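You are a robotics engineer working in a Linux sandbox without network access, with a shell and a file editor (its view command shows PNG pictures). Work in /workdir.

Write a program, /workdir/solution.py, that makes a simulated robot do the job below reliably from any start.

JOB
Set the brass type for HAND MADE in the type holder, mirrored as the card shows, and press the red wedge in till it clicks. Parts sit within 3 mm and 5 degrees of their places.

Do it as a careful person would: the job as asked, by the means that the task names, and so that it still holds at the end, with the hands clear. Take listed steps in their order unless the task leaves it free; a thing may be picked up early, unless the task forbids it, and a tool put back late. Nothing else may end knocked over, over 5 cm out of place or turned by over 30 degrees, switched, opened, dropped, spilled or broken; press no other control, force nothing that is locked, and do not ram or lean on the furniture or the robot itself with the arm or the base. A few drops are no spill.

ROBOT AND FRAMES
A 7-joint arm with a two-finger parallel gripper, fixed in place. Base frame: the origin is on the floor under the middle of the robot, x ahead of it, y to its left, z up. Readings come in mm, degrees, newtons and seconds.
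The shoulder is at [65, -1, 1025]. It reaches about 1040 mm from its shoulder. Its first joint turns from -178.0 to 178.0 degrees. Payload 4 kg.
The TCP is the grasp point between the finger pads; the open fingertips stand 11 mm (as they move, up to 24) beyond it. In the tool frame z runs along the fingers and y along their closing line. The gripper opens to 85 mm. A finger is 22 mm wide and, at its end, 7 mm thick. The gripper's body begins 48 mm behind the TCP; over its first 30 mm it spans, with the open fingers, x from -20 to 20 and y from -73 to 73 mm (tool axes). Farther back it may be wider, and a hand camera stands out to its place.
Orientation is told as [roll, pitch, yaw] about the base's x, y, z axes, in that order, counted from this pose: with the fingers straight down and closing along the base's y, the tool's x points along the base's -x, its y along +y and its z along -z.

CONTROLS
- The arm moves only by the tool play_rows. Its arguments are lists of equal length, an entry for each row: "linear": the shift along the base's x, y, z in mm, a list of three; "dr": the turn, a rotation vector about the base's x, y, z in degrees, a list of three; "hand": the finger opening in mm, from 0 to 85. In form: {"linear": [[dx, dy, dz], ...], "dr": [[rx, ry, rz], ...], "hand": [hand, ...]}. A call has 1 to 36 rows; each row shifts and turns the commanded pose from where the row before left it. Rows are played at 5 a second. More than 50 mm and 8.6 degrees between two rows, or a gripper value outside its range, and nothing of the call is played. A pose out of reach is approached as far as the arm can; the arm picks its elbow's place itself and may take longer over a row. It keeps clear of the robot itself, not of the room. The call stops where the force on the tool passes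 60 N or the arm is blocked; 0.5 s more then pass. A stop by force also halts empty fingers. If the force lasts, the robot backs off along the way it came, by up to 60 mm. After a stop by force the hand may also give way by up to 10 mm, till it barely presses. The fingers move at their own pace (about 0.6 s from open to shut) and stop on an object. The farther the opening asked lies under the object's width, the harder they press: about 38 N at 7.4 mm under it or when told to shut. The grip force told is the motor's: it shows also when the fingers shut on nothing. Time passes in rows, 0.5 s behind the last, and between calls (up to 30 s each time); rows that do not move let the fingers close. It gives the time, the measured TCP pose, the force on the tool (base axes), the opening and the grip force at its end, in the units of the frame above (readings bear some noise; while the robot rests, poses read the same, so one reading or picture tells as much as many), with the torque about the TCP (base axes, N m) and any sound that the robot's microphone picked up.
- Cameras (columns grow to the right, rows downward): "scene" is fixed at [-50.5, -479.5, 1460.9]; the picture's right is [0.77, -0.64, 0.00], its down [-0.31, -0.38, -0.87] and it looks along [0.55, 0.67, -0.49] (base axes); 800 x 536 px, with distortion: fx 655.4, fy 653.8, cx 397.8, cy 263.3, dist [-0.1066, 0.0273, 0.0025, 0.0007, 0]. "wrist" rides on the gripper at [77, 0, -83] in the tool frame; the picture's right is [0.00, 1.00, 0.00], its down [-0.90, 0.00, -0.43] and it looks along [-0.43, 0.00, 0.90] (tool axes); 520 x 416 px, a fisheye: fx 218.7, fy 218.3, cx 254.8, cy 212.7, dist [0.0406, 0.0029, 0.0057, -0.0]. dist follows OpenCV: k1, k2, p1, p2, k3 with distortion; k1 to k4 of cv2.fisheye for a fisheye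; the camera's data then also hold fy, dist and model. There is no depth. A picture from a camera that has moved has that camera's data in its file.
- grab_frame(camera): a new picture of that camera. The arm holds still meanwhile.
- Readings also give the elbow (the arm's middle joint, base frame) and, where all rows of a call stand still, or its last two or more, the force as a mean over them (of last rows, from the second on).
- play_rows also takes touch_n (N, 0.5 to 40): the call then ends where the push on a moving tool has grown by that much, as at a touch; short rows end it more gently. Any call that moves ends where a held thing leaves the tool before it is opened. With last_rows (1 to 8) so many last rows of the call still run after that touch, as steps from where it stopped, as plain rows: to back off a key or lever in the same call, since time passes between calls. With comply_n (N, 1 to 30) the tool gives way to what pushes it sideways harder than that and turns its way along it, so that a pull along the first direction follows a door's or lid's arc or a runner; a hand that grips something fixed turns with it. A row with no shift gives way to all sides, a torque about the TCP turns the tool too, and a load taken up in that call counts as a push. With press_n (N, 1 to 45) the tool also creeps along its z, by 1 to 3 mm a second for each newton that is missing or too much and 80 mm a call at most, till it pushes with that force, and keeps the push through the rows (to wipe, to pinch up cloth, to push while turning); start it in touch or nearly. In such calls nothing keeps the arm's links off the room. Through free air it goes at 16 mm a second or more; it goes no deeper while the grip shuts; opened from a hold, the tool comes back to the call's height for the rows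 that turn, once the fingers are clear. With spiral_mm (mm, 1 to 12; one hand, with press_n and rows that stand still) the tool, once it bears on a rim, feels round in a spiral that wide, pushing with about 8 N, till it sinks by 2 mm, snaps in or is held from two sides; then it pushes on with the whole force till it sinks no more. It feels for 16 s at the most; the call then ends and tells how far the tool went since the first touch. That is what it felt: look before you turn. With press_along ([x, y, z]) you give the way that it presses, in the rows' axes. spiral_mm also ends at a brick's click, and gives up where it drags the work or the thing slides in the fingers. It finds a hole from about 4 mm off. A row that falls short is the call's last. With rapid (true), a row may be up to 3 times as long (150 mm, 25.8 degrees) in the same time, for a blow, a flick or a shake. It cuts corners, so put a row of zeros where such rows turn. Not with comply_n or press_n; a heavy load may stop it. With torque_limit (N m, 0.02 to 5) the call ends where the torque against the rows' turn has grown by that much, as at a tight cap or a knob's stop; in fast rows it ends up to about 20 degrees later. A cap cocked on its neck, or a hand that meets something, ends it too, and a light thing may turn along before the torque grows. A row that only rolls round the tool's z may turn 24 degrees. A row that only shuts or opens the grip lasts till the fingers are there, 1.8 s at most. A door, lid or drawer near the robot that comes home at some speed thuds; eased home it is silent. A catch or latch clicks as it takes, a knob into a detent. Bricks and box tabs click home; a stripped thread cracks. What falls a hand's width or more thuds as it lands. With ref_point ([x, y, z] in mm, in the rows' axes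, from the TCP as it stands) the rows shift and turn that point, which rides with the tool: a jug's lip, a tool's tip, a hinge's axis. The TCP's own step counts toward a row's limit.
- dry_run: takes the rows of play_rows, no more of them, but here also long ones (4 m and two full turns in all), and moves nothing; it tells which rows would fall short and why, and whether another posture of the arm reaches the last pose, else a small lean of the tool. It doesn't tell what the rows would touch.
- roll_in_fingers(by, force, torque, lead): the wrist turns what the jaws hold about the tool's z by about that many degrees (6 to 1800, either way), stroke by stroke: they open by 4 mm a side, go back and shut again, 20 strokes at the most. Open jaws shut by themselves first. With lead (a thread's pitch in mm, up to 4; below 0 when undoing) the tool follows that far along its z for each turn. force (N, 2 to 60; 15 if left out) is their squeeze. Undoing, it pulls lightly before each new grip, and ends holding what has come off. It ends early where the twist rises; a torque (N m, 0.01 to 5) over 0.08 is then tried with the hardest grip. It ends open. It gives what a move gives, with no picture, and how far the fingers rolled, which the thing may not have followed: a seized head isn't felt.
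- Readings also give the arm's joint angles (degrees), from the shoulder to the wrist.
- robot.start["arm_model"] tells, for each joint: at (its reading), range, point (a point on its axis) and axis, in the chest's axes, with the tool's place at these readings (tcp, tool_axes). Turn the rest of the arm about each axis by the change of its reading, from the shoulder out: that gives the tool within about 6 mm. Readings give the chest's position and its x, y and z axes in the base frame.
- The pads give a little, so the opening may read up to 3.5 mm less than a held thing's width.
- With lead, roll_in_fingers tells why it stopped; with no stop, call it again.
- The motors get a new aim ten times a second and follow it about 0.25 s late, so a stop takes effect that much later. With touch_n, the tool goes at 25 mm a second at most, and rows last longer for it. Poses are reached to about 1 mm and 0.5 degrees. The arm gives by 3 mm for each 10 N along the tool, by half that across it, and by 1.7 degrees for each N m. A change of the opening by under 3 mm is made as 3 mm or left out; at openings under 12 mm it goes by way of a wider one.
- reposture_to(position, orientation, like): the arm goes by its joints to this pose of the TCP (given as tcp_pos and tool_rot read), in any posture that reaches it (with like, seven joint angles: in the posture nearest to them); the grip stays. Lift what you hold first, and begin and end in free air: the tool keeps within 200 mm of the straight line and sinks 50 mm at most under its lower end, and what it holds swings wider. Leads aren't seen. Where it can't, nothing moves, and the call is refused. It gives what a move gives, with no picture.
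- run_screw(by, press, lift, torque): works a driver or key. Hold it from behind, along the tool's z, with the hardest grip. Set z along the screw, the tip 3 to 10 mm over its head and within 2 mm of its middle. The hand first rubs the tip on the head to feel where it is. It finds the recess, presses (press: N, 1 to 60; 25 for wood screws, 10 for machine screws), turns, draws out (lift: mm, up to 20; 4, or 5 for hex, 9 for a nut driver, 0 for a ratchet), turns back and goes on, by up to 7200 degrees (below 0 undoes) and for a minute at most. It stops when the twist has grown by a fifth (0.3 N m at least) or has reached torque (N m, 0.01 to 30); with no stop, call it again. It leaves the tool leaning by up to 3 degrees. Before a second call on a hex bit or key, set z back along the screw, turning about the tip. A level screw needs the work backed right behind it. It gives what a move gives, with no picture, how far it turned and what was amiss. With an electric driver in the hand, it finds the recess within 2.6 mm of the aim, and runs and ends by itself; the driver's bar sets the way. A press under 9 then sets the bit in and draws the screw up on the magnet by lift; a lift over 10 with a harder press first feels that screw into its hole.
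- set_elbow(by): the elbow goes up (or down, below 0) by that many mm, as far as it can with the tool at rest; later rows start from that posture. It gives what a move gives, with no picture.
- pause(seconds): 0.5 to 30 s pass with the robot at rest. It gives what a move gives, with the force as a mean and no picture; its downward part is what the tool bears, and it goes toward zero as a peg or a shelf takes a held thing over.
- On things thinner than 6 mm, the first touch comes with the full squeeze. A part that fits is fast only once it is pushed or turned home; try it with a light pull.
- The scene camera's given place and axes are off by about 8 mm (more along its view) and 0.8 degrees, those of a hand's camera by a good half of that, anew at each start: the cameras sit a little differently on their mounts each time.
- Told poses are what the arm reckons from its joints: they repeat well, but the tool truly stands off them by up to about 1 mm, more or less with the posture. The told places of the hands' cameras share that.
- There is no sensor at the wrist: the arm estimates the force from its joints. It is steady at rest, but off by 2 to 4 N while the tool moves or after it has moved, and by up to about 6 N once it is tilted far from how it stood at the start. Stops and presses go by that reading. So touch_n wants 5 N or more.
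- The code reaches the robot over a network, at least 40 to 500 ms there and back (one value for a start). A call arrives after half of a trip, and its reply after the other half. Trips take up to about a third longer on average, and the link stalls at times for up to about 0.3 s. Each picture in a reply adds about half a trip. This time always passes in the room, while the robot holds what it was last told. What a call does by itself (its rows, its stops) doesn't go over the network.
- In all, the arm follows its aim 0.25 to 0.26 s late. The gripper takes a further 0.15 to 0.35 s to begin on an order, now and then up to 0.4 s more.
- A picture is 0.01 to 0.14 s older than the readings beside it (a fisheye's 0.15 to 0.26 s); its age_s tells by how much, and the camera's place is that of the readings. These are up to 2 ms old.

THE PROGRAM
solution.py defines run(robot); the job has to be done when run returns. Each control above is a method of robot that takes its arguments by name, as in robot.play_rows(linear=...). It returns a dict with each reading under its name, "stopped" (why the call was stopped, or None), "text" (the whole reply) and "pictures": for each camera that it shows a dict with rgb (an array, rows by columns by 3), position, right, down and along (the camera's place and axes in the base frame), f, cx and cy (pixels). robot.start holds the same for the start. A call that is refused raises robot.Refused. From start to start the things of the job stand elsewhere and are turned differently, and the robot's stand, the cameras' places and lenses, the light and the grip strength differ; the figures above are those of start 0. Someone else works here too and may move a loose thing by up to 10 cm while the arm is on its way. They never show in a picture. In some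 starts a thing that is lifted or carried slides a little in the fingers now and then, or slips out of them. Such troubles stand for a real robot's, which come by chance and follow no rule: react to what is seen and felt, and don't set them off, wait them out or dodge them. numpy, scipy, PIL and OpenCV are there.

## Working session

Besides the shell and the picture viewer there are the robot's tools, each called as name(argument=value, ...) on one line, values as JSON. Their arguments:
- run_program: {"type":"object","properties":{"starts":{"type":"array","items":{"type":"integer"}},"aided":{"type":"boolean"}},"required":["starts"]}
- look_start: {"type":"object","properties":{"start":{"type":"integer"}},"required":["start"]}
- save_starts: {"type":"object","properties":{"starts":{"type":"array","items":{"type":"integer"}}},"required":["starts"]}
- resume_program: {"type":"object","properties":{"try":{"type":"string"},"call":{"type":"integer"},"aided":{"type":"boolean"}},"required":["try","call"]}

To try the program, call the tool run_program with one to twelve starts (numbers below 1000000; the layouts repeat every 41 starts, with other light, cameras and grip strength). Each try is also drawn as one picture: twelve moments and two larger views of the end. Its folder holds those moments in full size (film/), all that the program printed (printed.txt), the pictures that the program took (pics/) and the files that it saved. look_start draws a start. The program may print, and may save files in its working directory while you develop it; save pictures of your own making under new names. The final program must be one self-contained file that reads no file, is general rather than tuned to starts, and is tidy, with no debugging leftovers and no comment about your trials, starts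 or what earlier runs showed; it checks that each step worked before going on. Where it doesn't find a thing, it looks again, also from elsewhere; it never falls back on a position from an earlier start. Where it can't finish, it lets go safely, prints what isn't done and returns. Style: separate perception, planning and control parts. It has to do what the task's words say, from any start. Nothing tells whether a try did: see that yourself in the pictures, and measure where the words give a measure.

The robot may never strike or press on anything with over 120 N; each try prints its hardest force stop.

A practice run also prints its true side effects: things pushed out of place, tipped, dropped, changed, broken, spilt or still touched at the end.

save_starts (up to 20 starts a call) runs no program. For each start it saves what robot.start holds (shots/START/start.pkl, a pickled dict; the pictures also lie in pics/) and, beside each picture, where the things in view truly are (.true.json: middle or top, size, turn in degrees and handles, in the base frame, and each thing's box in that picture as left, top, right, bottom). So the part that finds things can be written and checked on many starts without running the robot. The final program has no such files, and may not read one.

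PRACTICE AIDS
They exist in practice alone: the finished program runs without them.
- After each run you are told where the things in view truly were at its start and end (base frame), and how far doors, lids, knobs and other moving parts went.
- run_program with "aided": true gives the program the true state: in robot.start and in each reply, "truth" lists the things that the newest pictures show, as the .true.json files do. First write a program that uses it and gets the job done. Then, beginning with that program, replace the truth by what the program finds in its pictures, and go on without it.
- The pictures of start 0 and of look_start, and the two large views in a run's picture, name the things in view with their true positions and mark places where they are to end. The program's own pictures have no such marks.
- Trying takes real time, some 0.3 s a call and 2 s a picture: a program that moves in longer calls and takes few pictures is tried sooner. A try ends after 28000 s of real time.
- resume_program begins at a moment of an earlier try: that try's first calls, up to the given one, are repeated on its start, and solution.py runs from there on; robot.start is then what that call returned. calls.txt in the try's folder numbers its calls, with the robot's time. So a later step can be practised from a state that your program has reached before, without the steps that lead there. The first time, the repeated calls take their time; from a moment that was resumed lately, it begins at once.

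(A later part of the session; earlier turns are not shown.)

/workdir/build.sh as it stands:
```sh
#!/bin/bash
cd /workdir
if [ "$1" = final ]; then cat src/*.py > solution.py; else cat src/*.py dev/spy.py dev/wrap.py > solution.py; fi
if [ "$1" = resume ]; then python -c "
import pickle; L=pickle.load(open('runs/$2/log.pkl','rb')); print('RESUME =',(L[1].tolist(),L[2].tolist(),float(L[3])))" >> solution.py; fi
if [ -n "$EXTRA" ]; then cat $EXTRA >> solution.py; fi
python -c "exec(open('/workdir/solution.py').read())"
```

run_program(starts=[3,12,24,33], aided=true)

```text
start 3: the program ran to its end; ended at 819 s after 465 calls; force stops 0; side effects: none; picture: runs/048_start3/film.png
truly, at the start (base frame, mm): type holder middle [469.0, 258.0, 903.0], turned -48.0 degrees; letter h type block middle [227.0, 473.0, 902.0], turned -40.0 degrees; letter a type block middle [110.0, 505.0, 902.0], turned 141.0 degrees; letter n type block middle [225.0, 551.0, 902.0], turned -47.0 degrees; letter d type block middle [229.0, 395.0, 902.0], turned -41.0 degrees; blank type block middle [148.0, 546.0, 900.0], turned -38.0 degrees; letter m type block middle [305.0, 478.0, 902.0], turned -46.0 degrees; letter a type block middle [187.0, 510.0, 902.0], turned -39.0 degrees; letter d type block middle [186.0, 587.0, 902.0], turned 134.0 degrees; letter e type block middle [189.0, 432.0, 902.0], turned 45.0 degrees; locking wedge middle [438.0, 194.0, 893.0], turned -175.0 degrees; letter l type block middle [267.0, 437.0, 902.0], turned 139.0 degrees; setting card middle [563.0, 323.0, 945.0], turned -45.0 degrees; letter k type block middle [265.0, 514.0, 902.0], turned -39.0 degrees; letter t type block middle [150.0, 469.0, 902.0], turned -46.0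 degrees; type tray middle [207.0, 491.0, 889.0], turned -43.0 degrees
truly, at the end (base frame, mm): type holder middle [469.0, 258.0, 903.0], turned -48.0 degrees; letter h type block middle [479.0, 247.0, 923.0], turned 132.0 degrees; letter a type block middle [418.0, 314.0, 923.0], turned -48.0 degrees; letter n type block middle [458.0, 271.0, 923.0], turned -48.0 degrees; letter d type block middle [448.0, 282.0, 923.0], turned -48.0 degrees; blank type block middle [439.0, 291.0, 921.0], turned -48.0 degrees; letter m type block middle [430.0, 302.0, 923.0], turned -48.0 degrees; letter a type block middle [468.0, 259.0, 923.0], turned -48.0 degrees; letter d type block middle [408.0, 326.0, 923.0], turned -48.0 degrees; letter e type block middle [398.0, 336.0, 923.0], turned -48.0 degrees; locking wedge middle [387.0, 348.0, 927.0], turned 132.0 degrees; letter l type block middle [267.0, 438.0, 902.0], turned 139.0 degrees; setting card middle [563.0, 323.0, 945.0], turned -45.0 degrees; letter t type block middle [150.0, 470.0, 902.0], turned -46.0 degrees; type tray middle [208.0, 493.0, 889.0], turned -43.0 degrees; letter k type block middle [266.0, 516.0, 902.0], turned -39.0 degrees
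truly, parts that move: gauge lift key slides from 0 (shut) to 16 (open) mm: -0 at the start, -0 to -0 on the way, -0 at the end; burnisher switch turns from 0 (shut) to 50 (open) degrees: -0 at the start, -0 to -0 on the way, -0 at the end; gauge foot slides from 0 (shut) to 16 (open) mm: -0 at the start, -0 to -0 on the way, -0 at the end; burnishing wheel turns from 0 (shut) to 360 (open) degrees: 0 at the start, 0 to 0 on the way, 0 at the end; hot stamping press ram slides from 0 (shut) to 65 (open) mm: -0 at the start, -0 to -0 on the way, -0 at the end
[c53] Setback: INJECTED drop of letter H beside letter E.
[c128] Setback: something has come to lie beside the letter H.
[c179] Setback: INJECTED drop of letter A beside letter A.
[c261] Setback: INJECTED drop of letter A beside letter D.
[c464] The type is set and the wedge has clicked in.

start 12: the program ran to its end; ended at 1062 s after 524 calls; force stops 0; side effects: none; picture: runs/048_start12/film.png
truly, at the start (base frame, mm): type holder middle [514.0, -94.0, 903.0], turned -96.0 degrees; letter h type block middle [532.0, 285.0, 902.0], turned -96.0 degrees; letter a type block middle [494.0, 401.0, 902.0], turned 85.0 degrees; letter n type block middle [596.0, 330.0, 902.0], turned -103.0 degrees; letter d type block middle [468.0, 241.0, 902.0], turned -97.0 degrees; blank type block middle [549.0, 392.0, 900.0], turned -94.0 degrees; letter m type block middle [578.0, 223.0, 902.0], turned -102.0 degrees; letter a type block middle [540.0, 339.0, 902.0], turned -95.0 degrees; letter d type block middle [604.0, 383.0, 902.0], turned 78.0 degrees; letter e type block middle [476.0, 294.0, 902.0], turned -11.0 degrees; locking wedge middle [429.0, -87.0, 893.0], turned 80.0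 degrees; letter t type block middle [485.0, 348.0, 902.0], turned -102.0 degrees; letter l type block middle [523.0, 232.0, 902.0], turned 83.0 degrees; type tray middle [536.0, 312.0, 889.0], turned -99.0 degrees
truly, at the end (base frame, mm): type holder middle [514.0, -94.0, 903.0], turned -96.0 degrees; letter h type block middle [512.0, -108.0, 923.0], turned 84.0 degrees; letter a type block middle [522.0, -18.0, 923.0], turned -96.0 degrees; letter n type block middle [515.0, -77.0, 923.0], turned -96.0 degrees; letter d type block middle [517.0, -62.0, 923.0], turned -96.0 degrees; blank type block middle [518.0, -49.0, 921.0], turned -96.0 degrees; letter m type block middle [520.0, -35.0, 923.0], turned -96.0 degrees; letter a type block middle [514.0, -93.0, 923.0], turned -96.0 degrees; letter d type block middle [524.0, -3.0, 923.0], turned -96.0 degrees; letter e type block middle [525.0, 12.0, 923.0], turned -97.0 degrees; locking wedge middle [527.0, 27.0, 927.0], turned -96.0 degrees; setting card middle [627.0, -70.0, 945.0], turned -90.0 degrees; letter l type block middle [523.0, 232.0, 902.0], turned 83.0 degrees; letter k type block middle [587.0, 277.0, 902.0], turned -95.0 degrees; type tray middle [536.0, 312.0, 889.0], turned -99.0 degrees; letter t type block middle [485.0, 348.0, 902.0], turned -102.0 degrees
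truly, parts that move: gauge lift key slides from 0 (shut) to 16 (open) mm: -0 at the start, -0 to -0 on the way, -0 at the end; burnisher switch turns from 0 (shut) to 50 (open) degrees: -0 at the start, -0 to -0 on the way, -0 at the end; burnishing wheel turns from 0 (shut) to 360 (open) degrees: 0 at the start, 0 to 0 on the way, 0 at the end; hot stamping press ram slides from 0 (shut) to 65 (open) mm: -0 at the start, -0 to -0 on the way, -0 at the end; gauge foot slides from 0 (shut) to 16 (open) mm: -0 at the start, -0 to -0 on the way, -0 at the end; top drawer slides from 0 (shut) to 475 (open) mm: 0 at the start, 0 to 0 on the way, 0 at the end
[c53] Setback: INJECTED drop of letter H beside letter T.
[c150] Setback: INJECTED drop of letter H beside letter D.
[c263] Setback: INJECTED drop of letter A beside letter K.
[c523] The type is set and the wedge has clicked in.

start 24: the program ran to its end; ended at 820 s after 439 calls; force stops 0; side effects: none; picture: runs/048_start24/film.png
truly, at the start (base frame, mm): type holder middle [391.0, 5.0, 903.0], turned -81.0 degrees; letter h type block middle [493.0, 323.0, 902.0], turned -99.0 degrees; letter a type block middle [460.0, 440.0, 902.0], turned 82.0 degrees; letter n type block middle [559.0, 364.0, 902.0], turned -106.0 degrees; letter d type block middle [427.0, 281.0, 902.0], turned -100.0 degrees; blank type block middle [515.0, 428.0, 900.0], turned -97.0 degrees; letter m type block middle [537.0, 258.0, 902.0], turned -105.0 degrees; letter a type block middle [504.0, 375.0, 902.0], turned -98.0 degrees; letter d type block middle [570.0, 417.0, 902.0], turned 75.0 degrees; letter e type block middle [438.0, 334.0, 902.0], turned -14.0 degrees; locking wedge middle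 [331.0, 336.0, 893.0], turned -48.0 degrees; letter l type block middle [482.0, 270.0, 902.0], turned 80.0 degrees; letter t type block middle [449.0, 387.0, 902.0], turned -105.0 degrees; type tray middle [498.0, 349.0, 889.0], turned -102.0 degrees; letter k type block middle [548.0, 311.0, 902.0], turned -98.0 degrees; wooden edge slicker middle [677.0, 304.0, 897.0], turned -88.0 degrees
truly, at the end (base frame, mm): type holder middle [391.0, 5.0, 903.0], turned -81.0 degrees; letter h type block middle [393.0, -9.0, 923.0], turned -81.0 degrees; letter a type block middle [379.0, 80.0, 923.0], turned -81.0 degrees; letter n type block middle [388.0, 21.0, 923.0], turned -81.0 degrees; letter d type block middle [386.0, 36.0, 923.0], turned -81.0 degrees; blank type block middle [383.0, 49.0, 921.0], turned -81.0 degrees; letter m type block middle [382.0, 63.0, 923.0], turned -81.0 degrees; letter a type block middle [390.0, 6.0, 923.0], turned -81.0 degrees; letter d type block middle [376.0, 95.0, 923.0], turned -81.0 degrees; letter e type block middle [375.0, 109.0, 923.0], turned -81.0 degrees; locking wedge middle [372.0, 125.0, 926.0], turned -82.0 degrees; letter l type block middle [482.0, 270.0, 902.0], turned 80.0 degrees; setting card middle [581.0, -20.0, 945.0], turned -89.0 degrees; letter k type block middle [548.0, 311.0, 902.0], turned -98.0 degrees; type tray middle [499.0, 349.0, 889.0], turned -102.0 degrees; letter t type block middle [449.0, 387.0, 902.0], turned -105.0 degrees
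truly, parts that move: gauge lift key slides from 0 (shut) to 16 (open) mm: -0 at the start, -0 to -0 on the way, -0 at the end; burnisher switch turns from 0 (shut) to 50 (open) degrees: -0 at the start, -0 to -0 on the way, -0 at the end; burnishing wheel turns from 0 (shut) to 360 (open) degrees: 0 at the start, 0 to 0 on the way, 0 at the end; hot stamping press ram slides from 0 (shut) to 65 (open) mm: -0 at the start, -0 to -0 on the way, -0 at the end; gauge foot slides from 0 (shut) to 16 (open) mm: -0 at the start, -0 to -0 on the way, -0 at the end; hot stamping press lever turns from 0 (shut) to 90 (open) degrees: -0 at the start, -0 to -0 on the way, -0 at the end
[c94] Setback: INJECTED drop of letter N beside letter D.
[c175] Setback: INJECTED drop of blank beside letter D.
[c248] Setback: INJECTED drop of letter M beside letter A.
[c438] The type is set and the wedge has clicked in.

start 33: the program ran to its end; ended at 1027 s after 470 calls; force stops 0; side effects: none; picture: runs/048_start33/film.png
truly, at the start (base frame, mm): type holder middle [523.0, 249.0, 903.0], turned -56.0 degrees; letter h type block middle [285.0, 462.0, 902.0], turned -36.0 degrees; letter a type block middle [166.0, 486.0, 902.0], turned 145.0 degrees; letter n type block middle [278.0, 540.0, 902.0], turned -43.0 degrees; letter d type block middle [292.0, 385.0, 902.0], turned -37.0 degrees; blank type block middle [201.0, 530.0, 900.0], turned -34.0 degrees; letter m type block middle [362.0, 472.0, 902.0], turned -42.0 degrees; letter a type block middle [243.0, 496.0, 902.0], turned -35.0 degrees; letter d type block middle [236.0, 574.0, 902.0], turned 138.0 degrees; letter e type block middle [250.0, 419.0, 902.0], turned 49.0 degrees; locking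 wedge middle [421.0, 225.0, 893.0], turned -42.0 degrees; letter t type block middle [208.0, 452.0, 902.0], turned -42.0 degrees; type tray middle [264.0, 479.0, 889.0], turned -39.0 degrees; letter l type block middle [327.0, 429.0, 902.0], turned 143.0 degrees; letter k type block middle [320.0, 506.0, 902.0], turned -35.0 degrees
truly, at the end (base frame, mm): type holder middle [523.0, 249.0, 903.0], turned -56.0 degrees; letter h type block middle [531.0, 237.0, 923.0], turned -56.0 degrees; letter a type block middle [522.0, 250.0, 923.0], turned -56.0 degrees; letter n type block middle [514.0, 263.0, 923.0], turned -56.0 degrees; letter d type block middle [505.0, 275.0, 923.0], turned -56.0 degrees; blank type block middle [498.0, 286.0, 921.0], turned -56.0 degrees; letter m type block middle [490.0, 298.0, 923.0], turned -56.0 degrees; letter a type block middle [480.0, 312.0, 923.0], turned -56.0 degrees; letter d type block middle [472.0, 325.0, 923.0], turned -56.0 degrees; letter e type block middle [464.0, 337.0, 923.0], turned -56.0 degrees; locking wedge middle [455.0, 350.0, 927.0], turned -56.0 degrees; letter l type block middle [327.0, 429.0, 902.0], turned 144.0 degrees; letter t type block middle [208.0, 453.0, 902.0], turned -42.0 degrees; type tray middle [264.0, 479.0, 889.0], turned -39.0 degrees; letter k type block middle [320.0, 506.0, 902.0], turned -35.0 degrees; setting card middle [625.0, 346.0, 945.0], turned -45.0 degrees
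truly, parts that move: gauge lift key slides from 0 (shut) to 16 (open) mm: -0 at the start, -0 to -0 on the way, -0 at the end; burnisher switch turns from 0 (shut) to 50 (open) degrees: -0 at the start, -0 to -0 on the way, -0 at the end; gauge foot slides from 0 (shut) to 16 (open) mm: -0 at the start, -0 to -0 on the way, -0 at the end; top drawer slides from 0 (shut) to 475 (open) mm: 0 at the start, 0 to 0 on the way, 0 at the end; burnishing wheel turns from 0 (shut) to 360 (open) degrees: 0 at the start, 0 to 0 on the way, 0 at the end
[c68] Setback: INJECTED drop of letter A beside letter L.
[c119] Setback: INJECTED drop of letter A beside letter K.
[c165] Setback: INJECTED drop of letter A beside letter N.
[c469] The type is set and the wedge has clicked in.
```

```bash
cd /workdir && ./build.sh final && md5sum solution.py && awk 'length>120' solution.py | wc -l && python -m pyflakes solution.py 2>&1 | head; grep -n -i "debug\|dbg\|truth\|start [0-9]\|trial\|open(" solution.py; cp solution.py solution_v14.py; mkdir -p src_bak5 && cp src/* src_bak5/
```

```text
6c17f1fb1acc103424240fd53ec52b06  solution.py
0
python3.13: No module named pyflakes
```

View /workdir/runs/048_start24/film.png

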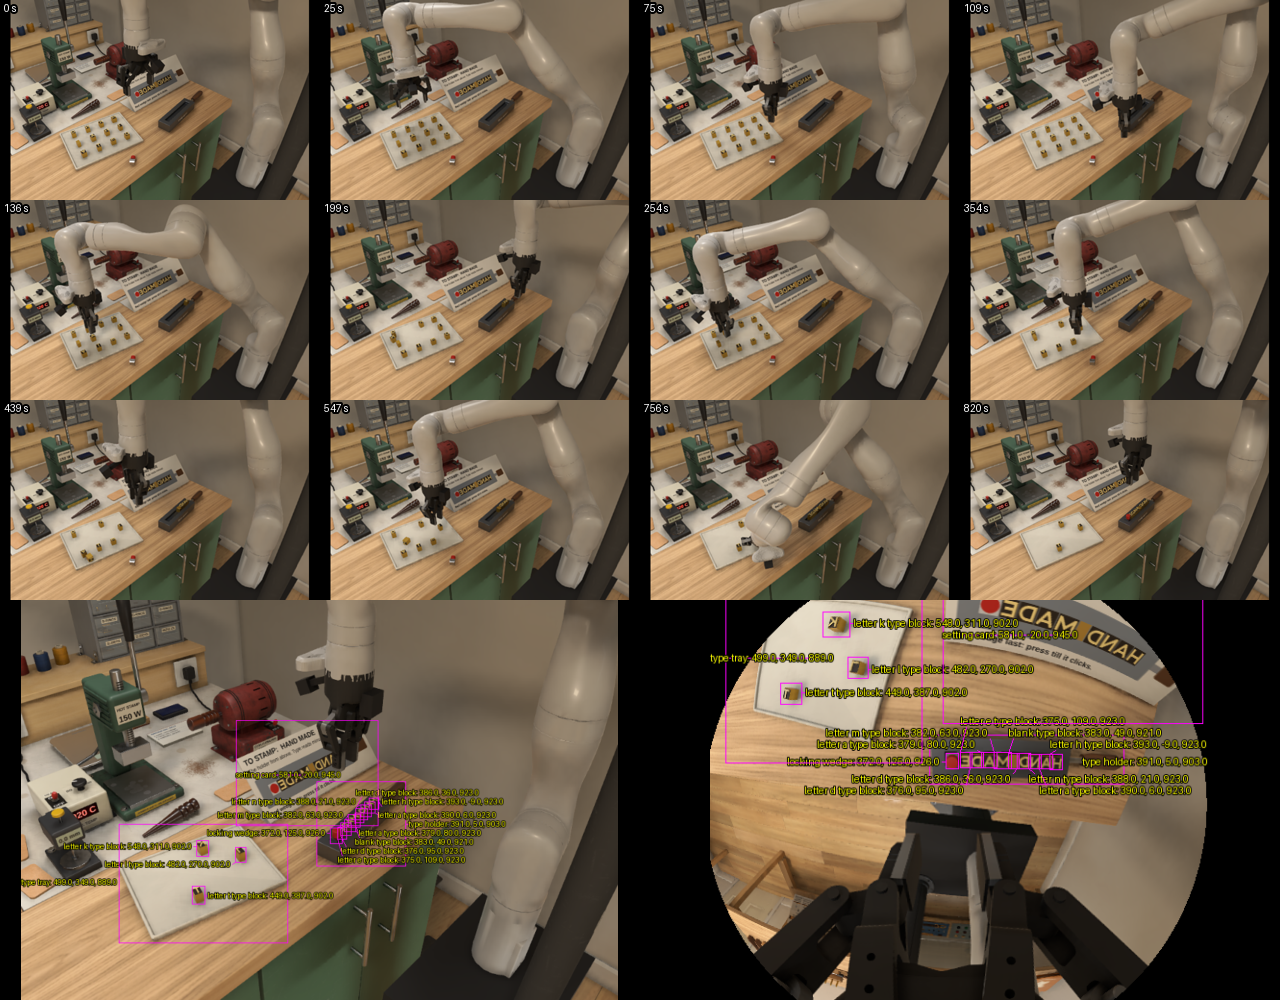

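run_program(starts=[353,364,375,386,397,408,419,430,441,452,463,474], aided=false)

```text
start 353: the program ran to its end; ended at 522 s after 277 calls; force stops 0; side effects: none; picture: runs/049_start353/film.png
truly, at the start (base frame, mm): type holder middle [480.0, 303.0, 903.0], turned -73.0 degrees; letter h type block middle [259.0, 575.0, 902.0], turned -33.0 degrees; letter a type block middle [139.0, 593.0, 902.0], turned 148.0 degrees; letter n type block middle [248.0, 652.0, 902.0], turned -40.0 degrees; letter d type block middle [271.0, 498.0, 902.0], turned -34.0 degrees; blank type block middle [172.0, 638.0, 900.0], turned -31.0 degrees; letter m type block middle [336.0, 589.0, 902.0], turned -39.0 degrees; letter a type block middle [216.0, 607.0, 902.0], turned -32.0 degrees; letter d type block middle [204.0, 684.0, 902.0], turned 141.0 degrees; letter e type block middle [227.0, 530.0, 902.0], turned 52.0 degrees; locking wedge middle [347.0, 455.0, 893.0], turned 130.0 degrees; letter t type block middle [183.0, 561.0, 902.0], turned -39.0 degrees; letter l type block middle [303.0, 544.0, 902.0], turned 146.0 degrees; type tray middle [238.0, 591.0, 889.0], turned -36.0 degrees; letter k type block middle [292.0, 621.0, 902.0], turned -32.0 degrees
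truly, at the end (base frame, mm): type holder middle [480.0, 303.0, 903.0], turned -73.0 degrees; letter h type block middle [484.0, 289.0, 923.0], turned -73.0 degrees; letter a type block middle [479.0, 304.0, 923.0], turned -73.0 degrees; letter n type block middle [475.0, 319.0, 923.0], turned -73.0 degrees; letter d type block middle [471.0, 334.0, 923.0], turned -73.0 degrees; blank type block middle [467.0, 346.0, 921.0], turned -73.0 degrees; letter m type block middle [463.0, 360.0, 923.0], turned -73.0 degrees; letter a type block middle [458.0, 376.0, 923.0], turned -73.0 degrees; letter d type block middle [453.0, 391.0, 923.0], turned -73.0 degrees; letter e type block middle [449.0, 405.0, 923.0], turned -73.0 degrees; locking wedge middle [445.0, 420.0, 927.0], turned -74.0 degrees; letter l type block middle [303.0, 544.0, 902.0], turned 146.0 degrees; letter t type block middle [183.0, 561.0, 902.0], turned -39.0 degrees; type tray middle [238.0, 591.0, 889.0], turned -36.0 degrees; letter k type block middle [292.0, 621.0, 902.0], turned -32.0 degrees; setting card middle [603.0, 437.0, 945.0], turned -46.0 degrees
truly, parts that move: gauge lift key slides from 0 (shut) to 16 (open) mm: -0 at the start, -0 to -0 on the way, -0 at the end; burnisher switch turns from 0 (shut) to 50 (open) degrees: -0 at the start, -0 to -0 on the way, -0 at the end; gauge foot slides from 0 (shut) to 16 (open) mm: -0 at the start, -0 to -0 on the way, -0 at the end
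Setback: the letter N isn't where it was.
The type is set and the wedge has clicked in.

start 364: the program ran to its end; ended at 449 s after 234 calls; force stops 0; side effects: none; picture: runs/049_start364/film.png
truly, at the start (base frame, mm): type holder middle [462.0, 160.0, 903.0], turned 133.0 degrees; letter h type block middle [229.0, 359.0, 902.0], turned -43.0 degrees; letter a type block middle [114.0, 398.0, 902.0], turned 138.0 degrees; letter n type block middle [232.0, 436.0, 902.0], turned -50.0 degrees; letter d type block middle [225.0, 281.0, 902.0], turned -44.0 degrees; blank type block middle [154.0, 437.0, 900.0], turned -41.0 degrees; letter m type block middle [306.0, 358.0, 902.0], turned -49.0 degrees; letter a type block middle [191.0, 398.0, 902.0], turned -42.0 degrees; letter d type block middle [195.0, 475.0, 902.0], turned 131.0 degrees; letter e type block middle [188.0, 320.0, 902.0], turned 42.0 degrees; locking wedge middle [361.0, 112.0, 893.0], turned -148.0 degrees; letter k type block middle [269.0, 397.0, 902.0], turned -42.0 degrees; letter l type block middle [266.0, 319.0, 902.0], turned 136.0 degrees; type tray middle [210.0, 378.0, 889.0], turned -46.0 degrees; letter t type block middle [151.0, 359.0, 902.0], turned -49.0 degrees; wooden edge slicker middle [405.0, 552.0, 897.0], turned -43.0 degrees
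truly, at the end (base frame, mm): type holder middle [462.0, 160.0, 903.0], turned 133.0 degrees; letter h type block middle [453.0, 170.0, 923.0], turned 133.0 degrees; letter a type block middle [463.0, 159.0, 923.0], turned 133.0 degrees; letter n type block middle [473.0, 147.0, 923.0], turned 133.0 degrees; letter d type block middle [484.0, 137.0, 923.0], turned 133.0 degrees; blank type block middle [492.0, 127.0, 921.0], turned 133.0 degrees; letter m type block middle [502.0, 116.0, 923.0], turned 133.0 degrees; letter a type block middle [514.0, 104.0, 923.0], turned 133.0 degrees; letter d type block middle [524.0, 92.0, 923.0], turned 133.0 degrees; letter e type block middle [534.0, 82.0, 923.0], turned 133.0 degrees; locking wedge middle [545.0, 70.0, 927.0], turned -47.0 degrees; setting card middle [562.0, 260.0, 945.0], turned -45.0 degrees; letter l type block middle [266.0, 319.0, 902.0], turned 136.0 degrees
truly, parts that move: gauge lift key slides from 0 (shut) to 16 (open) mm: -0 at the start, -0 to -0 on the way, -0 at the end; gauge foot slides from 0 (shut) to 16 (open) mm: -0 at the start, -0 to -0 on the way, -0 at the end; hot stamping press ram slides from 0 (shut) to 65 (open) mm: -0 at the start, -0 to -0 on the way, -0 at the end; burnishing wheel turns from 0 (shut) to 360 (open) degrees: 0 at the start, 0 to 0 on the way, 0 at the end; burnisher switch turns from 0 (shut) to 50 (open) degrees: -0 at the start, -0 to -0 on the way, -0 at the end
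The type is set and the wedge has clicked in.

start 375: the program ran to its end; ended at 417 s after 232 calls; force stops 0; side effects: none; picture: runs/049_start375/film.png
truly, at the start (base frame, mm): type holder middle [547.0, 215.0, 903.0], turned -47.0 degrees; letter h type block middle [332.0, 473.0, 902.0], turned -38.0 degrees; letter a type block middle [214.0, 503.0, 902.0], turned 143.0 degrees; letter n type block middle [328.0, 551.0, 902.0], turned -45.0 degrees; letter d type block middle [335.0, 395.0, 902.0], turned -39.0 degrees; blank type block middle [251.0, 545.0, 900.0], turned -36.0 degrees; letter m type block middle [409.0, 479.0, 902.0], turned -44.0 degrees; letter a type block middle [291.0, 509.0, 902.0], turned -37.0 degrees; letter d type block middle [288.0, 587.0, 902.0], turned 136.0 degrees; letter e type block middle [295.0, 431.0, 902.0], turned 47.0 degrees; locking wedge middle [529.0, 128.0, 893.0], turned -99.0 degrees; letter t type block middle [254.0, 467.0, 902.0], turned -44.0 degrees; type tray middle [311.0, 491.0, 889.0], turned -41.0 degrees; letter l type block middle [372.0, 437.0, 902.0], turned 141.0 degrees; letter k type block middle [369.0, 515.0, 902.0], turned -37.0 degrees
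truly, at the end (base frame, mm): type holder middle [547.0, 215.0, 903.0], turned -47.0 degrees; letter h type block middle [557.0, 204.0, 923.0], turned -47.0 degrees; letter a type block middle [546.0, 215.0, 923.0], turned -47.0 degrees; letter n type block middle [536.0, 227.0, 923.0], turned -47.0 degrees; letter d type block middle [525.0, 238.0, 923.0], turned -47.0 degrees; blank type block middle [516.0, 247.0, 921.0], turned -47.0 degrees; letter m type block middle [507.0, 258.0, 923.0], turned -47.0 degrees; letter a type block middle [495.0, 270.0, 923.0], turned -47.0 degrees; letter d type block middle [484.0, 281.0, 923.0], turned -48.0 degrees; letter e type block middle [474.0, 292.0, 923.0], turned -46.0 degrees; locking wedge middle [464.0, 303.0, 927.0], turned -47.0 degrees; letter l type block middle [372.0, 437.0, 902.0], turned 141.0 degrees; setting card middle [634.0, 323.0, 945.0], turned -45.0 degrees; letter t type block middle [254.0, 467.0, 902.0], turned -44.0 degrees; type tray middle [311.0, 491.0, 889.0], turned -41.0 degrees; letter k type block middle [369.0, 515.0, 902.0], turned -37.0 degrees
truly, parts that move: gauge lift key slides from 0 (shut) to 16 (open) mm: -0 at the start, -0 to -0 on the way, -0 at the end; burnisher switch turns from 0 (shut) to 50 (open) degrees: -0 at the start, -0 to -0 on the way, -0 at the end; gauge foot slides from 0 (shut) to 16 (open) mm: -0 at the start, -0 to -0 on the way, -0 at the end
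The type is set and the wedge has clicked in.

start 386: the program ran to its end; ended at 452 s after 261 calls; force stops 0; side effects: none; picture: runs/049_start386/film.png
truly, at the start (base frame, mm): type holder middle [461.0, 248.0, 903.0], turned -54.0 degrees; letter h type block middle [246.0, 447.0, 902.0], turned -30.0 degrees; letter a type block middle [125.0, 460.0, 902.0], turned 151.0 degrees; letter n type block middle [231.0, 524.0, 902.0], turned -37.0 degrees; letter d type block middle [261.0, 371.0, 902.0], turned -31.0 degrees; blank type block middle [156.0, 506.0, 900.0], turned -28.0 degrees; letter m type block middle [322.0, 465.0, 902.0], turned -36.0 degrees; letter a type block middle [201.0, 477.0, 902.0], turned -29.0 degrees; letter d type block middle [186.0, 553.0, 902.0], turned 144.0 degrees; letter e type block middle [215.0, 400.0, 902.0], turned 55.0 degrees; locking wedge middle [373.0, 158.0, 893.0], turned -35.0 degrees; letter l type block middle [291.0, 418.0, 902.0], turned 149.0 degrees; letter t type block middle [170.0, 430.0, 902.0], turned -36.0 degrees; letter k type block middle [277.0, 494.0, 902.0], turned -29.0 degrees; type tray middle [223.0, 462.0, 889.0], turned -33.0 degrees; setting card middle [563.0, 323.0, 945.0], turned -45.0 degrees
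truly, at the end (base frame, mm): type holder middle [461.0, 248.0, 903.0], turned -54.0 degrees; letter h type block middle [469.0, 236.0, 923.0], turned -54.0 degrees; letter a type block middle [460.0, 249.0, 923.0], turned -54.0 degrees; letter n type block middle [451.0, 261.0, 923.0], turned -54.0 degrees; letter d type block middle [442.0, 273.0, 923.0], turned -54.0 degrees; blank type block middle [435.0, 284.0, 921.0], turned -54.0 degrees; letter m type block middle [426.0, 295.0, 923.0], turned -54.0 degrees; letter a type block middle [416.0, 309.0, 923.0], turned -54.0 degrees; letter d type block middle [407.0, 322.0, 923.0], turned -54.0 degrees; letter e type block middle [399.0, 333.0, 923.0], turned -54.0 degrees; locking wedge middle [389.0, 346.0, 927.0], turned -54.0 degrees; letter l type block middle [291.0, 418.0, 902.0], turned 149.0 degrees; letter t type block middle [170.0, 430.0, 902.0], turned -36.0 degrees; type tray middle [223.0, 462.0, 889.0], turned -33.0 degrees; letter k type block middle [277.0, 494.0, 902.0], turned -29.0 degrees; setting card middle [563.0, 323.0, 945.0], turned -45.0 degrees
truly, parts that move: gauge lift key slides from 0 (shut) to 16 (open) mm: -0 at the start, -0 to -0 on the way, -0 at the end; burnishing wheel turns from 0 (shut) to 360 (open) degrees: 0 at the start, 0 to 0 on the way, 0 at the end; burnisher switch turns from 0 (shut) to 50 (open) degrees: -0 at the start, -0 to -0 on the way, -0 at the end; gauge foot slides from 0 (shut) to 16 (open) mm: -0 at the start, -0 to -0 on the way, -0 at the end
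Setback: the letter H isn't where it was.
The type is set and the wedge has clicked in.

start 397: the program ran to its end; ended at 400 s after 231 calls; force stops 0; side effects: none; picture: runs/049_start397/film.png
truly, at the start (base frame, mm): type holder middle [510.0, 223.0, 903.0], turned -50.0 degrees; letter h type block middle [291.0, 471.0, 902.0], turned -26.0 degrees; letter a type block middle [170.0, 474.0, 902.0], turned 155.0 degrees; letter n type block middle [271.0, 546.0, 902.0], turned -33.0 degrees; letter d type block middle [312.0, 397.0, 902.0], turned -27.0 degrees; blank type block middle [196.0, 523.0, 900.0], turned -24.0 degrees; letter m type block middle [366.0, 495.0, 902.0], turned -32.0 degrees; letter a type block middle [244.0, 497.0, 902.0], turned -25.0 degrees; letter d type block middle [223.0, 572.0, 902.0], turned 148.0 degrees; letter e type block middle [265.0, 422.0, 902.0], turned 59.0 degrees; locking wedge middle [364.0, 173.0, 893.0], turned -56.0 degrees; letter t type block middle [217.0, 448.0, 902.0], turned -32.0 degrees; type tray middle [268.0, 484.0, 889.0], turned -29.0 degrees; letter l type block middle [339.0, 446.0, 902.0], turned 153.0 degrees; letter k type block middle [318.0, 521.0, 902.0], turned -25.0 degrees
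truly, at the end (base frame, mm): type holder middle [510.0, 223.0, 903.0], turned -50.0 degrees; letter h type block middle [519.0, 211.0, 923.0], turned -50.0 degrees; letter a type block middle [509.0, 223.0, 923.0], turned -50.0 degrees; letter n type block middle [499.0, 235.0, 923.0], turned -50.0 degrees; letter d type block middle [490.0, 247.0, 923.0], turned -50.0 degrees; blank type block middle [481.0, 257.0, 921.0], turned -50.0 degrees; letter m type block middle [472.0, 268.0, 923.0], turned -50.0 degrees; letter a type block middle [461.0, 281.0, 923.0], turned -50.0 degrees; letter d type block middle [451.0, 293.0, 923.0], turned -50.0 degrees; letter e type block middle [442.0, 304.0, 923.0], turned -50.0 degrees; locking wedge middle [432.0, 316.0, 927.0], turned -50.0 degrees; letter l type block middle [339.0, 446.0, 902.0], turned 153.0 degrees; setting card middle [599.0, 288.0, 945.0], turned -45.0 degrees; letter t type block middle [217.0, 448.0, 902.0], turned -32.0 degrees; type tray middle [268.0, 484.0, 889.0], turned -29.0 degrees; letter k type block middle [318.0, 521.0, 902.0], turned -25.0 degrees
truly, parts that move: gauge lift key slides from 0 (shut) to 16 (open) mm: -0 at the start, -0 to -0 on the way, -0 at the end; burnisher switch turns from 0 (shut) to 50 (open) degrees: -0 at the start, -0 to -0 on the way, -0 at the end; gauge foot slides from 0 (shut) to 16 (open) mm: -0 at the start, -0 to -0 on the way, -0 at the end; burnishing wheel turns from 0 (shut) to 360 (open) degrees: 0 at the start, 0 to 0 on the way, 0 at the end
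The type is set and the wedge has clicked in.

start 408: the program ran to its end; ended at 450 s after 227 calls; force stops 0; side effects: none; picture: runs/049_start408/film.png
truly, at the start (base frame, mm): type holder middle [522.0, 288.0, 903.0], turned -26.0 degrees; letter h type block middle [325.0, 537.0, 902.0], turned -53.0 degrees; letter a type block middle [218.0, 595.0, 902.0], turned 128.0 degrees; letter n type block middle [341.0, 614.0, 902.0], turned -60.0 degrees; letter d type block middle [310.0, 461.0, 902.0], turned -54.0 degrees; blank type block middle [264.0, 626.0, 900.0], turned -51.0 degrees; letter m type block middle [402.0, 525.0, 902.0], turned -59.0 degrees; letter a type block middle [295.0, 582.0, 902.0], turned -52.0 degrees; letter d type block middle [310.0, 658.0, 902.0], turned 121.0 degrees; letter e type block middle [279.0, 506.0, 902.0], turned 32.0 degrees; locking wedge middle [332.0, 308.0, 893.0], turned -25.0 degrees; letter t type block middle [249.0, 550.0, 902.0], turned -59.0 degrees; letter l type block middle [356.0, 493.0, 902.0], turned 126.0 degrees; type tray middle [310.0, 560.0, 889.0], turned -56.0 degrees; letter k type block middle [372.0, 569.0, 902.0], turned -52.0 degrees
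truly, at the end (base frame, mm): type holder middle [522.0, 288.0, 903.0], turned -26.0 degrees; letter h type block middle [535.0, 282.0, 923.0], turned -26.0 degrees; letter a type block middle [521.0, 289.0, 923.0], turned -26.0 degrees; letter n type block middle [507.0, 296.0, 923.0], turned -26.0 degrees; letter d type block middle [493.0, 302.0, 923.0], turned -26.0 degrees; blank type block middle [481.0, 307.0, 921.0], turned -26.0 degrees; letter m type block middle [468.0, 314.0, 923.0], turned -26.0 degrees; letter a type block middle [453.0, 321.0, 923.0], turned -26.0 degrees; letter d type block middle [439.0, 328.0, 923.0], turned -26.0 degrees; letter e type block middle [426.0, 334.0, 923.0], turned -25.0 degrees; locking wedge middle [412.0, 341.0, 927.0], turned -26.0 degrees; letter l type block middle [356.0, 493.0, 902.0], turned 126.0 degrees; setting card middle [634.0, 394.0, 945.0], turned -45.0 degrees; letter t type block middle [249.0, 550.0, 902.0], turned -59.0 degrees; type tray middle [310.0, 560.0, 889.0], turned -56.0 degrees
truly, parts that move: gauge lift key slides from 0 (shut) to 16 (open) mm: -0 at the start, -0 to -0 on the way, -0 at the end; hot stamping press ram slides from 0 (shut) to 65 (open) mm: -0 at the start, -0 to -0 on the way, -0 at the end; gauge foot slides from 0 (shut) to 16 (open) mm: -0 at the start, -0 to -0 on the way, -0 at the end; burnisher switch turns from 0 (shut) to 50 (open) degrees: -0 at the start, -0 to -0 on the way, -0 at the end; burnishing wheel turns from 0 (shut) to 360 (open) degrees: 0 at the start, 0 to 0 on the way, 0 at the end
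The type is set and the wedge has clicked in.

start 419: the program ran to its end; ended at 468 s after 263 calls; force stops 0; side effects: none; picture: runs/049_start419/film.png
truly, at the start (base frame, mm): type holder middle [586.0, 288.0, 903.0], turned -44.0 degrees; letter h type block middle [304.0, 496.0, 902.0], turned -41.0 degrees; letter a type block middle [188.0, 531.0, 902.0], turned 140.0 degrees; letter n type block middle [304.0, 573.0, 902.0], turned -48.0 degrees; letter d type block middle [304.0, 418.0, 902.0], turned -42.0 degrees; blank type block middle [227.0, 571.0, 900.0], turned -39.0 degrees; letter m type block middle [382.0, 498.0, 902.0], turned -47.0 degrees; letter a type block middle [265.0, 533.0, 902.0], turned -40.0 degrees; letter d type block middle [266.0, 611.0, 902.0], turned 133.0 degrees; letter e type block middle [265.0, 455.0, 902.0], turned 44.0 degrees; locking wedge middle [378.0, 326.0, 893.0], turned 136.0 degrees; letter t type block middle [226.0, 493.0, 902.0], turned -47.0 degrees; type tray middle [285.0, 514.0, 889.0], turned -44.0 degrees; letter l type block middle [343.0, 458.0, 902.0], turned 138.0 degrees; letter k type block middle [343.0, 536.0, 902.0], turned -40.0 degrees
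truly, at the end (base frame, mm): type holder middle [586.0, 288.0, 903.0], turned -44.0 degrees; letter h type block middle [596.0, 278.0, 923.0], turned -44.0 degrees; letter a type block middle [532.0, 341.0, 923.0], turned -45.0 degrees; letter n type block middle [574.0, 300.0, 923.0], turned -45.0 degrees; letter d type block middle [563.0, 310.0, 923.0], turned -45.0 degrees; blank type block middle [554.0, 319.0, 921.0], turned 135.0 degrees; letter m type block middle [544.0, 329.0, 923.0], turned -45.0 degrees; letter a type block middle [585.0, 289.0, 923.0], turned -44.0 degrees; letter d type block middle [521.0, 352.0, 923.0], turned -45.0 degrees; letter e type block middle [511.0, 362.0, 923.0], turned -45.0 degrees; locking wedge middle [499.0, 373.0, 927.0], turned -45.0 degrees; letter l type block middle [343.0, 458.0, 902.0], turned 138.0 degrees; setting card middle [661.0, 368.0, 945.0], turned -46.0 degrees; letter k type block middle [343.0, 536.0, 902.0], turned -40.0 degrees; letter t type block middle [226.0, 493.0, 902.0], turned -47.0 degrees; type tray middle [285.0, 514.0, 889.0], turned -44.0 degrees
truly, parts that move: gauge lift key slides from 0 (shut) to 16 (open) mm: -0 at the start, -0 to -0 on the way, -0 at the end; burnisher switch turns from 0 (shut) to 50 (open) degrees: -0 at the start, -0 to -0 on the way, -0 at the end; gauge foot slides from 0 (shut) to 16 (open) mm: -0 at the start, -0 to -0 on the way, -0 at the end; burnishing wheel turns from 0 (shut) to 360 (open) degrees: 0 at the start, 0 to 0 on the way, 0 at the end; top drawer slides from 0 (shut) to 475 (open) mm: 0 at the start, 0 to 0 on the way, 0 at the end
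Setback: the letter A isn't where it was.
The type is set and the wedge has clicked in.

start 430: the program ran to its end; ended at 531 s after 236 calls; force stops 0; side effects: none; picture: runs/049_start430/film.png
truly, at the start (base frame, mm): type holder middle [435.0, 239.0, 903.0], turned -47.0 degrees; letter h type block middle [214.0, 463.0, 902.0], turned -51.0 degrees; letter a type block middle [106.0, 518.0, 902.0], turned 130.0 degrees; letter n type block middle [228.0, 539.0, 902.0], turned -58.0 degrees; letter d type block middle [200.0, 386.0, 902.0], turned -52.0 degrees; blank type block middle [151.0, 550.0, 900.0], turned -49.0 degrees; letter m type block middle [291.0, 451.0, 902.0], turned -57.0 degrees; letter a type block middle [183.0, 507.0, 902.0], turned -50.0 degrees; letter d type block middle [197.0, 583.0, 902.0], turned 123.0 degrees; letter e type block middle [168.0, 430.0, 902.0], turned 34.0 degrees; locking wedge middle [327.0, 170.0, 893.0], turned 83.0 degrees; setting card middle [528.0, 288.0, 945.0], turned -45.0 degrees; letter l type block middle [245.0, 419.0, 902.0], turned 128.0 degrees; letter k type block middle [259.0, 495.0, 902.0], turned -50.0 degrees; type tray middle [198.0, 485.0, 889.0], turned -54.0 degrees; luggage tag blank middle [499.0, 470.0, 887.0], turned 47.0 degrees
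truly, at the end (base frame, mm): type holder middle [435.0, 239.0, 903.0], turned -47.0 degrees; letter h type block middle [445.0, 229.0, 923.0], turned -47.0 degrees; letter a type block middle [434.0, 240.0, 923.0], turned -47.0 degrees; letter n type block middle [423.0, 251.0, 923.0], turned -47.0 degrees; letter d type block middle [413.0, 262.0, 923.0], turned -47.0 degrees; blank type block middle [404.0, 272.0, 921.0], turned 134.0 degrees; letter m type block middle [394.0, 282.0, 923.0], turned -46.0 degrees; letter a type block middle [383.0, 295.0, 923.0], turned -46.0 degrees; letter d type block middle [372.0, 306.0, 923.0], turned -46.0 degrees; letter e type block middle [362.0, 316.0, 923.0], turned -47.0 degrees; locking wedge middle [351.0, 328.0, 927.0], turned -47.0 degrees; letter l type block middle [245.0, 419.0, 902.0], turned 128.0 degrees; setting card middle [528.0, 288.0, 945.0], turned -45.0 degrees; letter k type block middle [259.0, 495.0, 902.0], turned -50.0 degrees; type tray middle [198.0, 485.0, 889.0], turned -54.0 degrees; letter t type block middle [137.0, 474.0, 902.0], turned -57.0 degrees
truly, parts that move: gauge lift key slides from 0 (shut) to 16 (open) mm: -0 at the start, -0 to -0 on the way, -0 at the end; hot stamping press ram slides from 0 (shut) to 65 (open) mm: -0 at the start, -0 to -0 on the way, -0 at the end; burnisher switch turns from 0 (shut) to 50 (open) degrees: -0 at the start, -0 to -0 on the way, -0 at the end; burnishing wheel turns from 0 (shut) to 360 (open) degrees: 0 at the start, 0 to 0 on the way, 0 at the end; gauge foot slides from 0 (shut) to 16 (open) mm: -0 at the start, -0 to -0 on the way, -0 at the end
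The type is set and the wedge has clicked in.

start 441: the program ran to its end; ended at 618 s after 325 calls; force stops 0; side effects: none; picture: runs/049_start441/film.png
truly, at the start (base frame, mm): type holder middle [417.0, 361.0, 903.0], turned 127.0 degrees; letter h type block middle [213.0, 596.0, 902.0], turned -37.0 degrees; letter a type block middle [94.0, 622.0, 902.0], turned 144.0 degrees; letter n type block middle [207.0, 674.0, 902.0], turned -44.0 degrees; letter d type block middle [219.0, 519.0, 902.0], turned -38.0 degrees; blank type block middle [130.0, 665.0, 900.0], turned -35.0 degrees; letter m type block middle [290.0, 605.0, 902.0], turned -43.0 degrees; letter a type block middle [171.0, 631.0, 902.0], turned -36.0 degrees; letter d type block middle [165.0, 708.0, 902.0], turned 137.0 degrees; letter e type block middle [177.0, 553.0, 902.0], turned 48.0 degrees; locking wedge middle [270.0, 394.0, 893.0], turned -91.0 degrees; letter l type block middle [254.0, 562.0, 902.0], turned 142.0 degrees; setting card middle [517.0, 448.0, 945.0], turned -46.0 degrees; letter t type block middle [136.0, 588.0, 902.0], turned -43.0 degrees; type tray middle [192.0, 614.0, 889.0], turned -40.0 degrees; letter k type block middle [249.0, 640.0, 902.0], turned -36.0 degrees
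truly, at the end (base frame, mm): type holder middle [417.0, 361.0, 903.0], turned 127.0 degrees; letter h type block middle [409.0, 373.0, 923.0], turned 127.0 degrees; letter a type block middle [418.0, 360.0, 923.0], turned 127.0 degrees; letter n type block middle [427.0, 348.0, 923.0], turned 127.0 degrees; letter d type block middle [436.0, 336.0, 923.0], turned 127.0 degrees; blank type block middle [444.0, 326.0, 921.0], turned -53.0 degrees; letter m type block middle [453.0, 314.0, 923.0], turned 127.0 degrees; letter a type block middle [463.0, 301.0, 923.0], turned 127.0 degrees; letter d type block middle [473.0, 288.0, 923.0], turned 127.0 degrees; letter e type block middle [481.0, 277.0, 923.0], turned 127.0 degrees; locking wedge middle [491.0, 264.0, 927.0], turned 127.0 degrees; setting card middle [517.0, 448.0, 945.0], turned -46.0 degrees; letter l type block middle [255.0, 562.0, 902.0], turned 142.0 degrees
truly, parts that move: burnisher switch turns from 0 (shut) to 50 (open) degrees: -0 at the start, -0 to -0 on the way, -0 at the end; burnishing wheel turns from 0 (shut) to 360 (open) degrees: 0 at the start, 0 to 0 on the way, 0 at the end; hot stamping press ram slides from 0 (shut) to 65 (open) mm: -0 at the start, -0 to -0 on the way, -0 at the end; gauge lift key slides from 0 (shut) to 16 (open) mm: -0 at the start, -0 to -0 on the way, -0 at the end; gauge foot slides from 0 (shut) to 16 (open) mm: -0 at the start, -0 to -0 on the way, -0 at the end
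Setback: the arm stopped in row 6: the held thing left the tool; the commanded pose is now the measured one.
The type is set and the wedge has clicked in.

start 452: the program ran to its end; ended at 490 s after 264 calls; force stops 0; side effects: none; picture: runs/049_start452/film.png
truly, at the start (base frame, mm): type holder middle [482.0, 243.0, 903.0], turned -40.0 degrees; letter h type block middle [221.0, 461.0, 902.0], turned -46.0 degrees; letter a type block middle [108.0, 506.0, 902.0], turned 135.0 degrees; letter n type block middle [227.0, 539.0, 902.0], turned -53.0 degrees; letter d type block middle [215.0, 384.0, 902.0], turned -47.0 degrees; blank type block middle [150.0, 543.0, 900.0], turned -44.0 degrees; letter m type block middle [299.0, 458.0, 902.0], turned -52.0 degrees; letter a type block middle [185.0, 502.0, 902.0], turned -45.0 degrees; letter d type block middle [192.0, 580.0, 902.0], turned 128.0 degrees; letter e type block middle [179.0, 424.0, 902.0], turned 39.0 degrees; locking wedge middle [306.0, 362.0, 893.0], turned 53.0 degrees; setting card middle [563.0, 323.0, 945.0], turned -45.0 degrees; letter l type block middle [257.0, 421.0, 902.0], turned 133.0 degrees; luggage tag blank middle [534.0, 506.0, 887.0], turned 47.0 degrees; burnisher switch middle [744.0, 426.0, 956.0], turned to -0.0 degrees (shut 0.0, open 50.0)
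truly, at the end (base frame, mm): type holder middle [482.0, 243.0, 903.0], turned -40.0 degrees; letter h type block middle [494.0, 234.0, 923.0], turned -40.0 degrees; letter a type block middle [481.0, 244.0, 923.0], turned -40.0 degrees; letter n type block middle [469.0, 254.0, 923.0], turned -40.0 degrees; letter d type block middle [458.0, 264.0, 923.0], turned -40.0 degrees; blank type block middle [448.0, 272.0, 921.0], turned 140.0 degrees; letter m type block middle [437.0, 282.0, 923.0], turned -40.0 degrees; letter a type block middle [424.0, 293.0, 923.0], turned -40.0 degrees; letter d type block middle [412.0, 302.0, 923.0], turned -40.0 degrees; letter e type block middle [401.0, 311.0, 923.0], turned -40.0 degrees; locking wedge middle [389.0, 322.0, 927.0], turned 140.0 degrees; letter l type block middle [257.0, 421.0, 902.0], turned 133.0 degrees; setting card middle [563.0, 323.0, 945.0], turned -45.0 degrees; letter k type block middle [263.0, 498.0, 902.0], turned -45.0 degrees; type tray middle [203.0, 482.0, 889.0], turned -49.0 degrees; letter t type block middle [143.0, 465.0, 902.0], turned -52.0 degrees
truly, parts that move: burnisher switch turns from 0 (shut) to 50 (open) degrees: -0 at the start, -0 to -0 on the way, -0 at the end; gauge lift key slides from 0 (shut) to 16 (open) mm: -0 at the start, -0 to -0 on the way, -0 at the end; gauge foot slides from 0 (shut) to 16 (open) mm: -0 at the start, -0 to -0 on the way, -0 at the end; burnishing wheel turns from 0 (shut) to 360 (open) degrees: 0 at the start, 0 to 0 on the way, 0 at the end
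Setback: the letter E isn't where it was.
The type is set and the wedge has clicked in.

start 463: the program ran to its end; ended at 467 s after 259 calls; force stops 0; side effects: none; picture: runs/049_start463/film.png
truly, at the start (base frame, mm): type holder middle [514.0, -94.0, 903.0], turned -96.0 degrees; letter h type block middle [532.0, 285.0, 902.0], turned -96.0 degrees; letter a type block middle [494.0, 401.0, 902.0], turned 85.0 degrees; letter n type block middle [596.0, 330.0, 902.0], turned -103.0 degrees; letter d type block middle [468.0, 241.0, 902.0], turned -97.0 degrees; blank type block middle [549.0, 392.0, 900.0], turned -94.0 degrees; letter m type block middle [578.0, 223.0, 902.0], turned -102.0 degrees; letter a type block middle [540.0, 339.0, 902.0], turned -95.0 degrees; letter d type block middle [604.0, 383.0, 902.0], turned 78.0 degrees; letter e type block middle [476.0, 294.0, 902.0], turned -11.0 degrees; locking wedge middle [429.0, -87.0, 893.0], turned 80.0 degrees; letter l type block middle [523.0, 232.0, 902.0], turned 83.0 degrees; letter t type block middle [485.0, 348.0, 902.0], turned -102.0 degrees; type tray middle [536.0, 312.0, 889.0], turned -99.0 degrees; letter k type block middle [587.0, 277.0, 902.0], turned -95.0 degrees
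truly, at the end (base frame, mm): type holder middle [483.0, -20.0, 903.0], turned -97.0 degrees; letter h type block middle [481.0, -34.0, 923.0], turned -97.0 degrees; letter a type block middle [493.0, 55.0, 923.0], turned -97.0 degrees; letter n type block middle [485.0, -4.0, 923.0], turned -97.0 degrees; letter d type block middle [487.0, 11.0, 923.0], turned -97.0 degrees; blank type block middle [488.0, 24.0, 921.0], turned -97.0 degrees; letter m type block middle [490.0, 39.0, 923.0], turned -97.0 degrees; letter a type block middle [483.0, -19.0, 923.0], turned -97.0 degrees; letter d type block middle [495.0, 71.0, 923.0], turned -97.0 degrees; letter e type block middle [496.0, 85.0, 923.0], turned -97.0 degrees; locking wedge middle [498.0, 101.0, 927.0], turned -97.0 degrees; letter l type block middle [523.0, 232.0, 902.0], turned 83.0 degrees; letter t type block middle [485.0, 348.0, 902.0], turned -102.0 degrees; letter k type block middle [587.0, 277.0, 902.0], turned -95.0 degrees; type tray middle [536.0, 312.0, 889.0], turned -99.0 degrees; setting card middle [627.0, -70.0, 945.0], turned -90.0 degrees
truly, parts that move: gauge lift key slides from 0 (shut) to 16 (open) mm: -0 at the start, -0 to -0 on the way, -0 at the end; burnisher switch turns from 0 (shut) to 50 (open) degrees: -0 at the start, -0 to -0 on the way, -0 at the end; burnishing wheel turns from 0 (shut) to 360 (open) degrees: 0 at the start, 0 to 0 on the way, 0 at the end; hot stamping press ram slides from 0 (shut) to 65 (open) mm: -0 at the start, -0 to -0 on the way, -0 at the end; gauge foot slides from 0 (shut) to 16 (open) mm: -0 at the start, -0 to -0 on the way, -0 at the end
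Setback: the holder wasn't found.
The type is set and the wedge has clicked in.

start 474: the program ran to its end; ended at 523 s after 276 calls; force stops 0; side effects: none; picture: runs/049_start474/film.png
truly, at the start (base frame, mm): type holder middle [597.0, 263.0, 903.0], turned -54.0 degrees; letter h type block middle [362.0, 534.0, 902.0], turned -31.0 degrees; letter a type block middle [241.0, 548.0, 902.0], turned 150.0 degrees; letter n type block middle [348.0, 611.0, 902.0], turned -38.0 degrees; letter d type block middle [375.0, 457.0, 902.0], turned -32.0 degrees; blank type block middle [272.0, 594.0, 900.0], turned -29.0 degrees; letter m type block middle [438.0, 550.0, 902.0], turned -37.0 degrees; letter a type block middle [317.0, 564.0, 902.0], turned -30.0 degrees; letter d type block middle [304.0, 641.0, 902.0], turned 143.0 degrees; letter e type block middle [330.0, 488.0, 902.0], turned 54.0 degrees; locking wedge middle [426.0, 383.0, 893.0], turned -143.0 degrees; letter t type block middle [286.0, 518.0, 902.0], turned -37.0 degrees; type tray middle [339.0, 549.0, 889.0], turned -34.0 degrees; letter l type block middle [407.0, 504.0, 902.0], turned 148.0 degrees; letter k type block middle [393.0, 580.0, 902.0], turned -30.0 degrees
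truly, at the end (base frame, mm): type holder middle [597.0, 263.0, 903.0], turned -54.0 degrees; letter h type block middle [605.0, 252.0, 923.0], turned -54.0 degrees; letter a type block middle [597.0, 264.0, 923.0], turned -54.0 degrees; letter n type block middle [587.0, 277.0, 923.0], turned -54.0 degrees; letter d type block middle [578.0, 289.0, 923.0], turned -54.0 degrees; blank type block middle [570.0, 299.0, 921.0], turned -54.0 degrees; letter m type block middle [562.0, 311.0, 923.0], turned -54.0 degrees; letter a type block middle [552.0, 325.0, 923.0], turned -54.0 degrees; letter d type block middle [542.0, 337.0, 923.0], turned -54.0 degrees; letter e type block middle [534.0, 348.0, 923.0], turned -54.0 degrees; locking wedge middle [525.0, 361.0, 927.0], turned -54.0 degrees; letter l type block middle [407.0, 504.0, 902.0], turned 148.0 degrees; setting card middle [669.0, 359.0, 945.0], turned -45.0 degrees; letter t type block middle [286.0, 518.0, 902.0], turned -37.0 degrees; type tray middle [339.0, 549.0, 889.0], turned -34.0 degrees; letter k type block middle [393.0, 580.0, 902.0], turned -30.0 degrees
truly, parts that move: gauge lift key slides from 0 (shut) to 16 (open) mm: -0 at the start, -0 to -0 on the way, -0 at the end; burnisher switch turns from 0 (shut) to 50 (open) degrees: -0 at the start, -0 to -0 on the way, -0 at the end; hot stamping press ram slides from 0 (shut) to 65 (open) mm: -0 at the start, -0 to -0 on the way, -0 at the end; gauge foot slides from 0 (shut) to 16 (open) mm: -0 at the start, -0 to -0 on the way, -0 at the end; burnishing wheel turns from 0 (shut) to 360 (open) degrees: 0 at the start, 0 to 0 on the way, 0 at the end
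Setback: the arm stopped in row 5: the held thing left the tool; the commanded pose is now the measured one.
The type is set and the wedge has clicked in.
```

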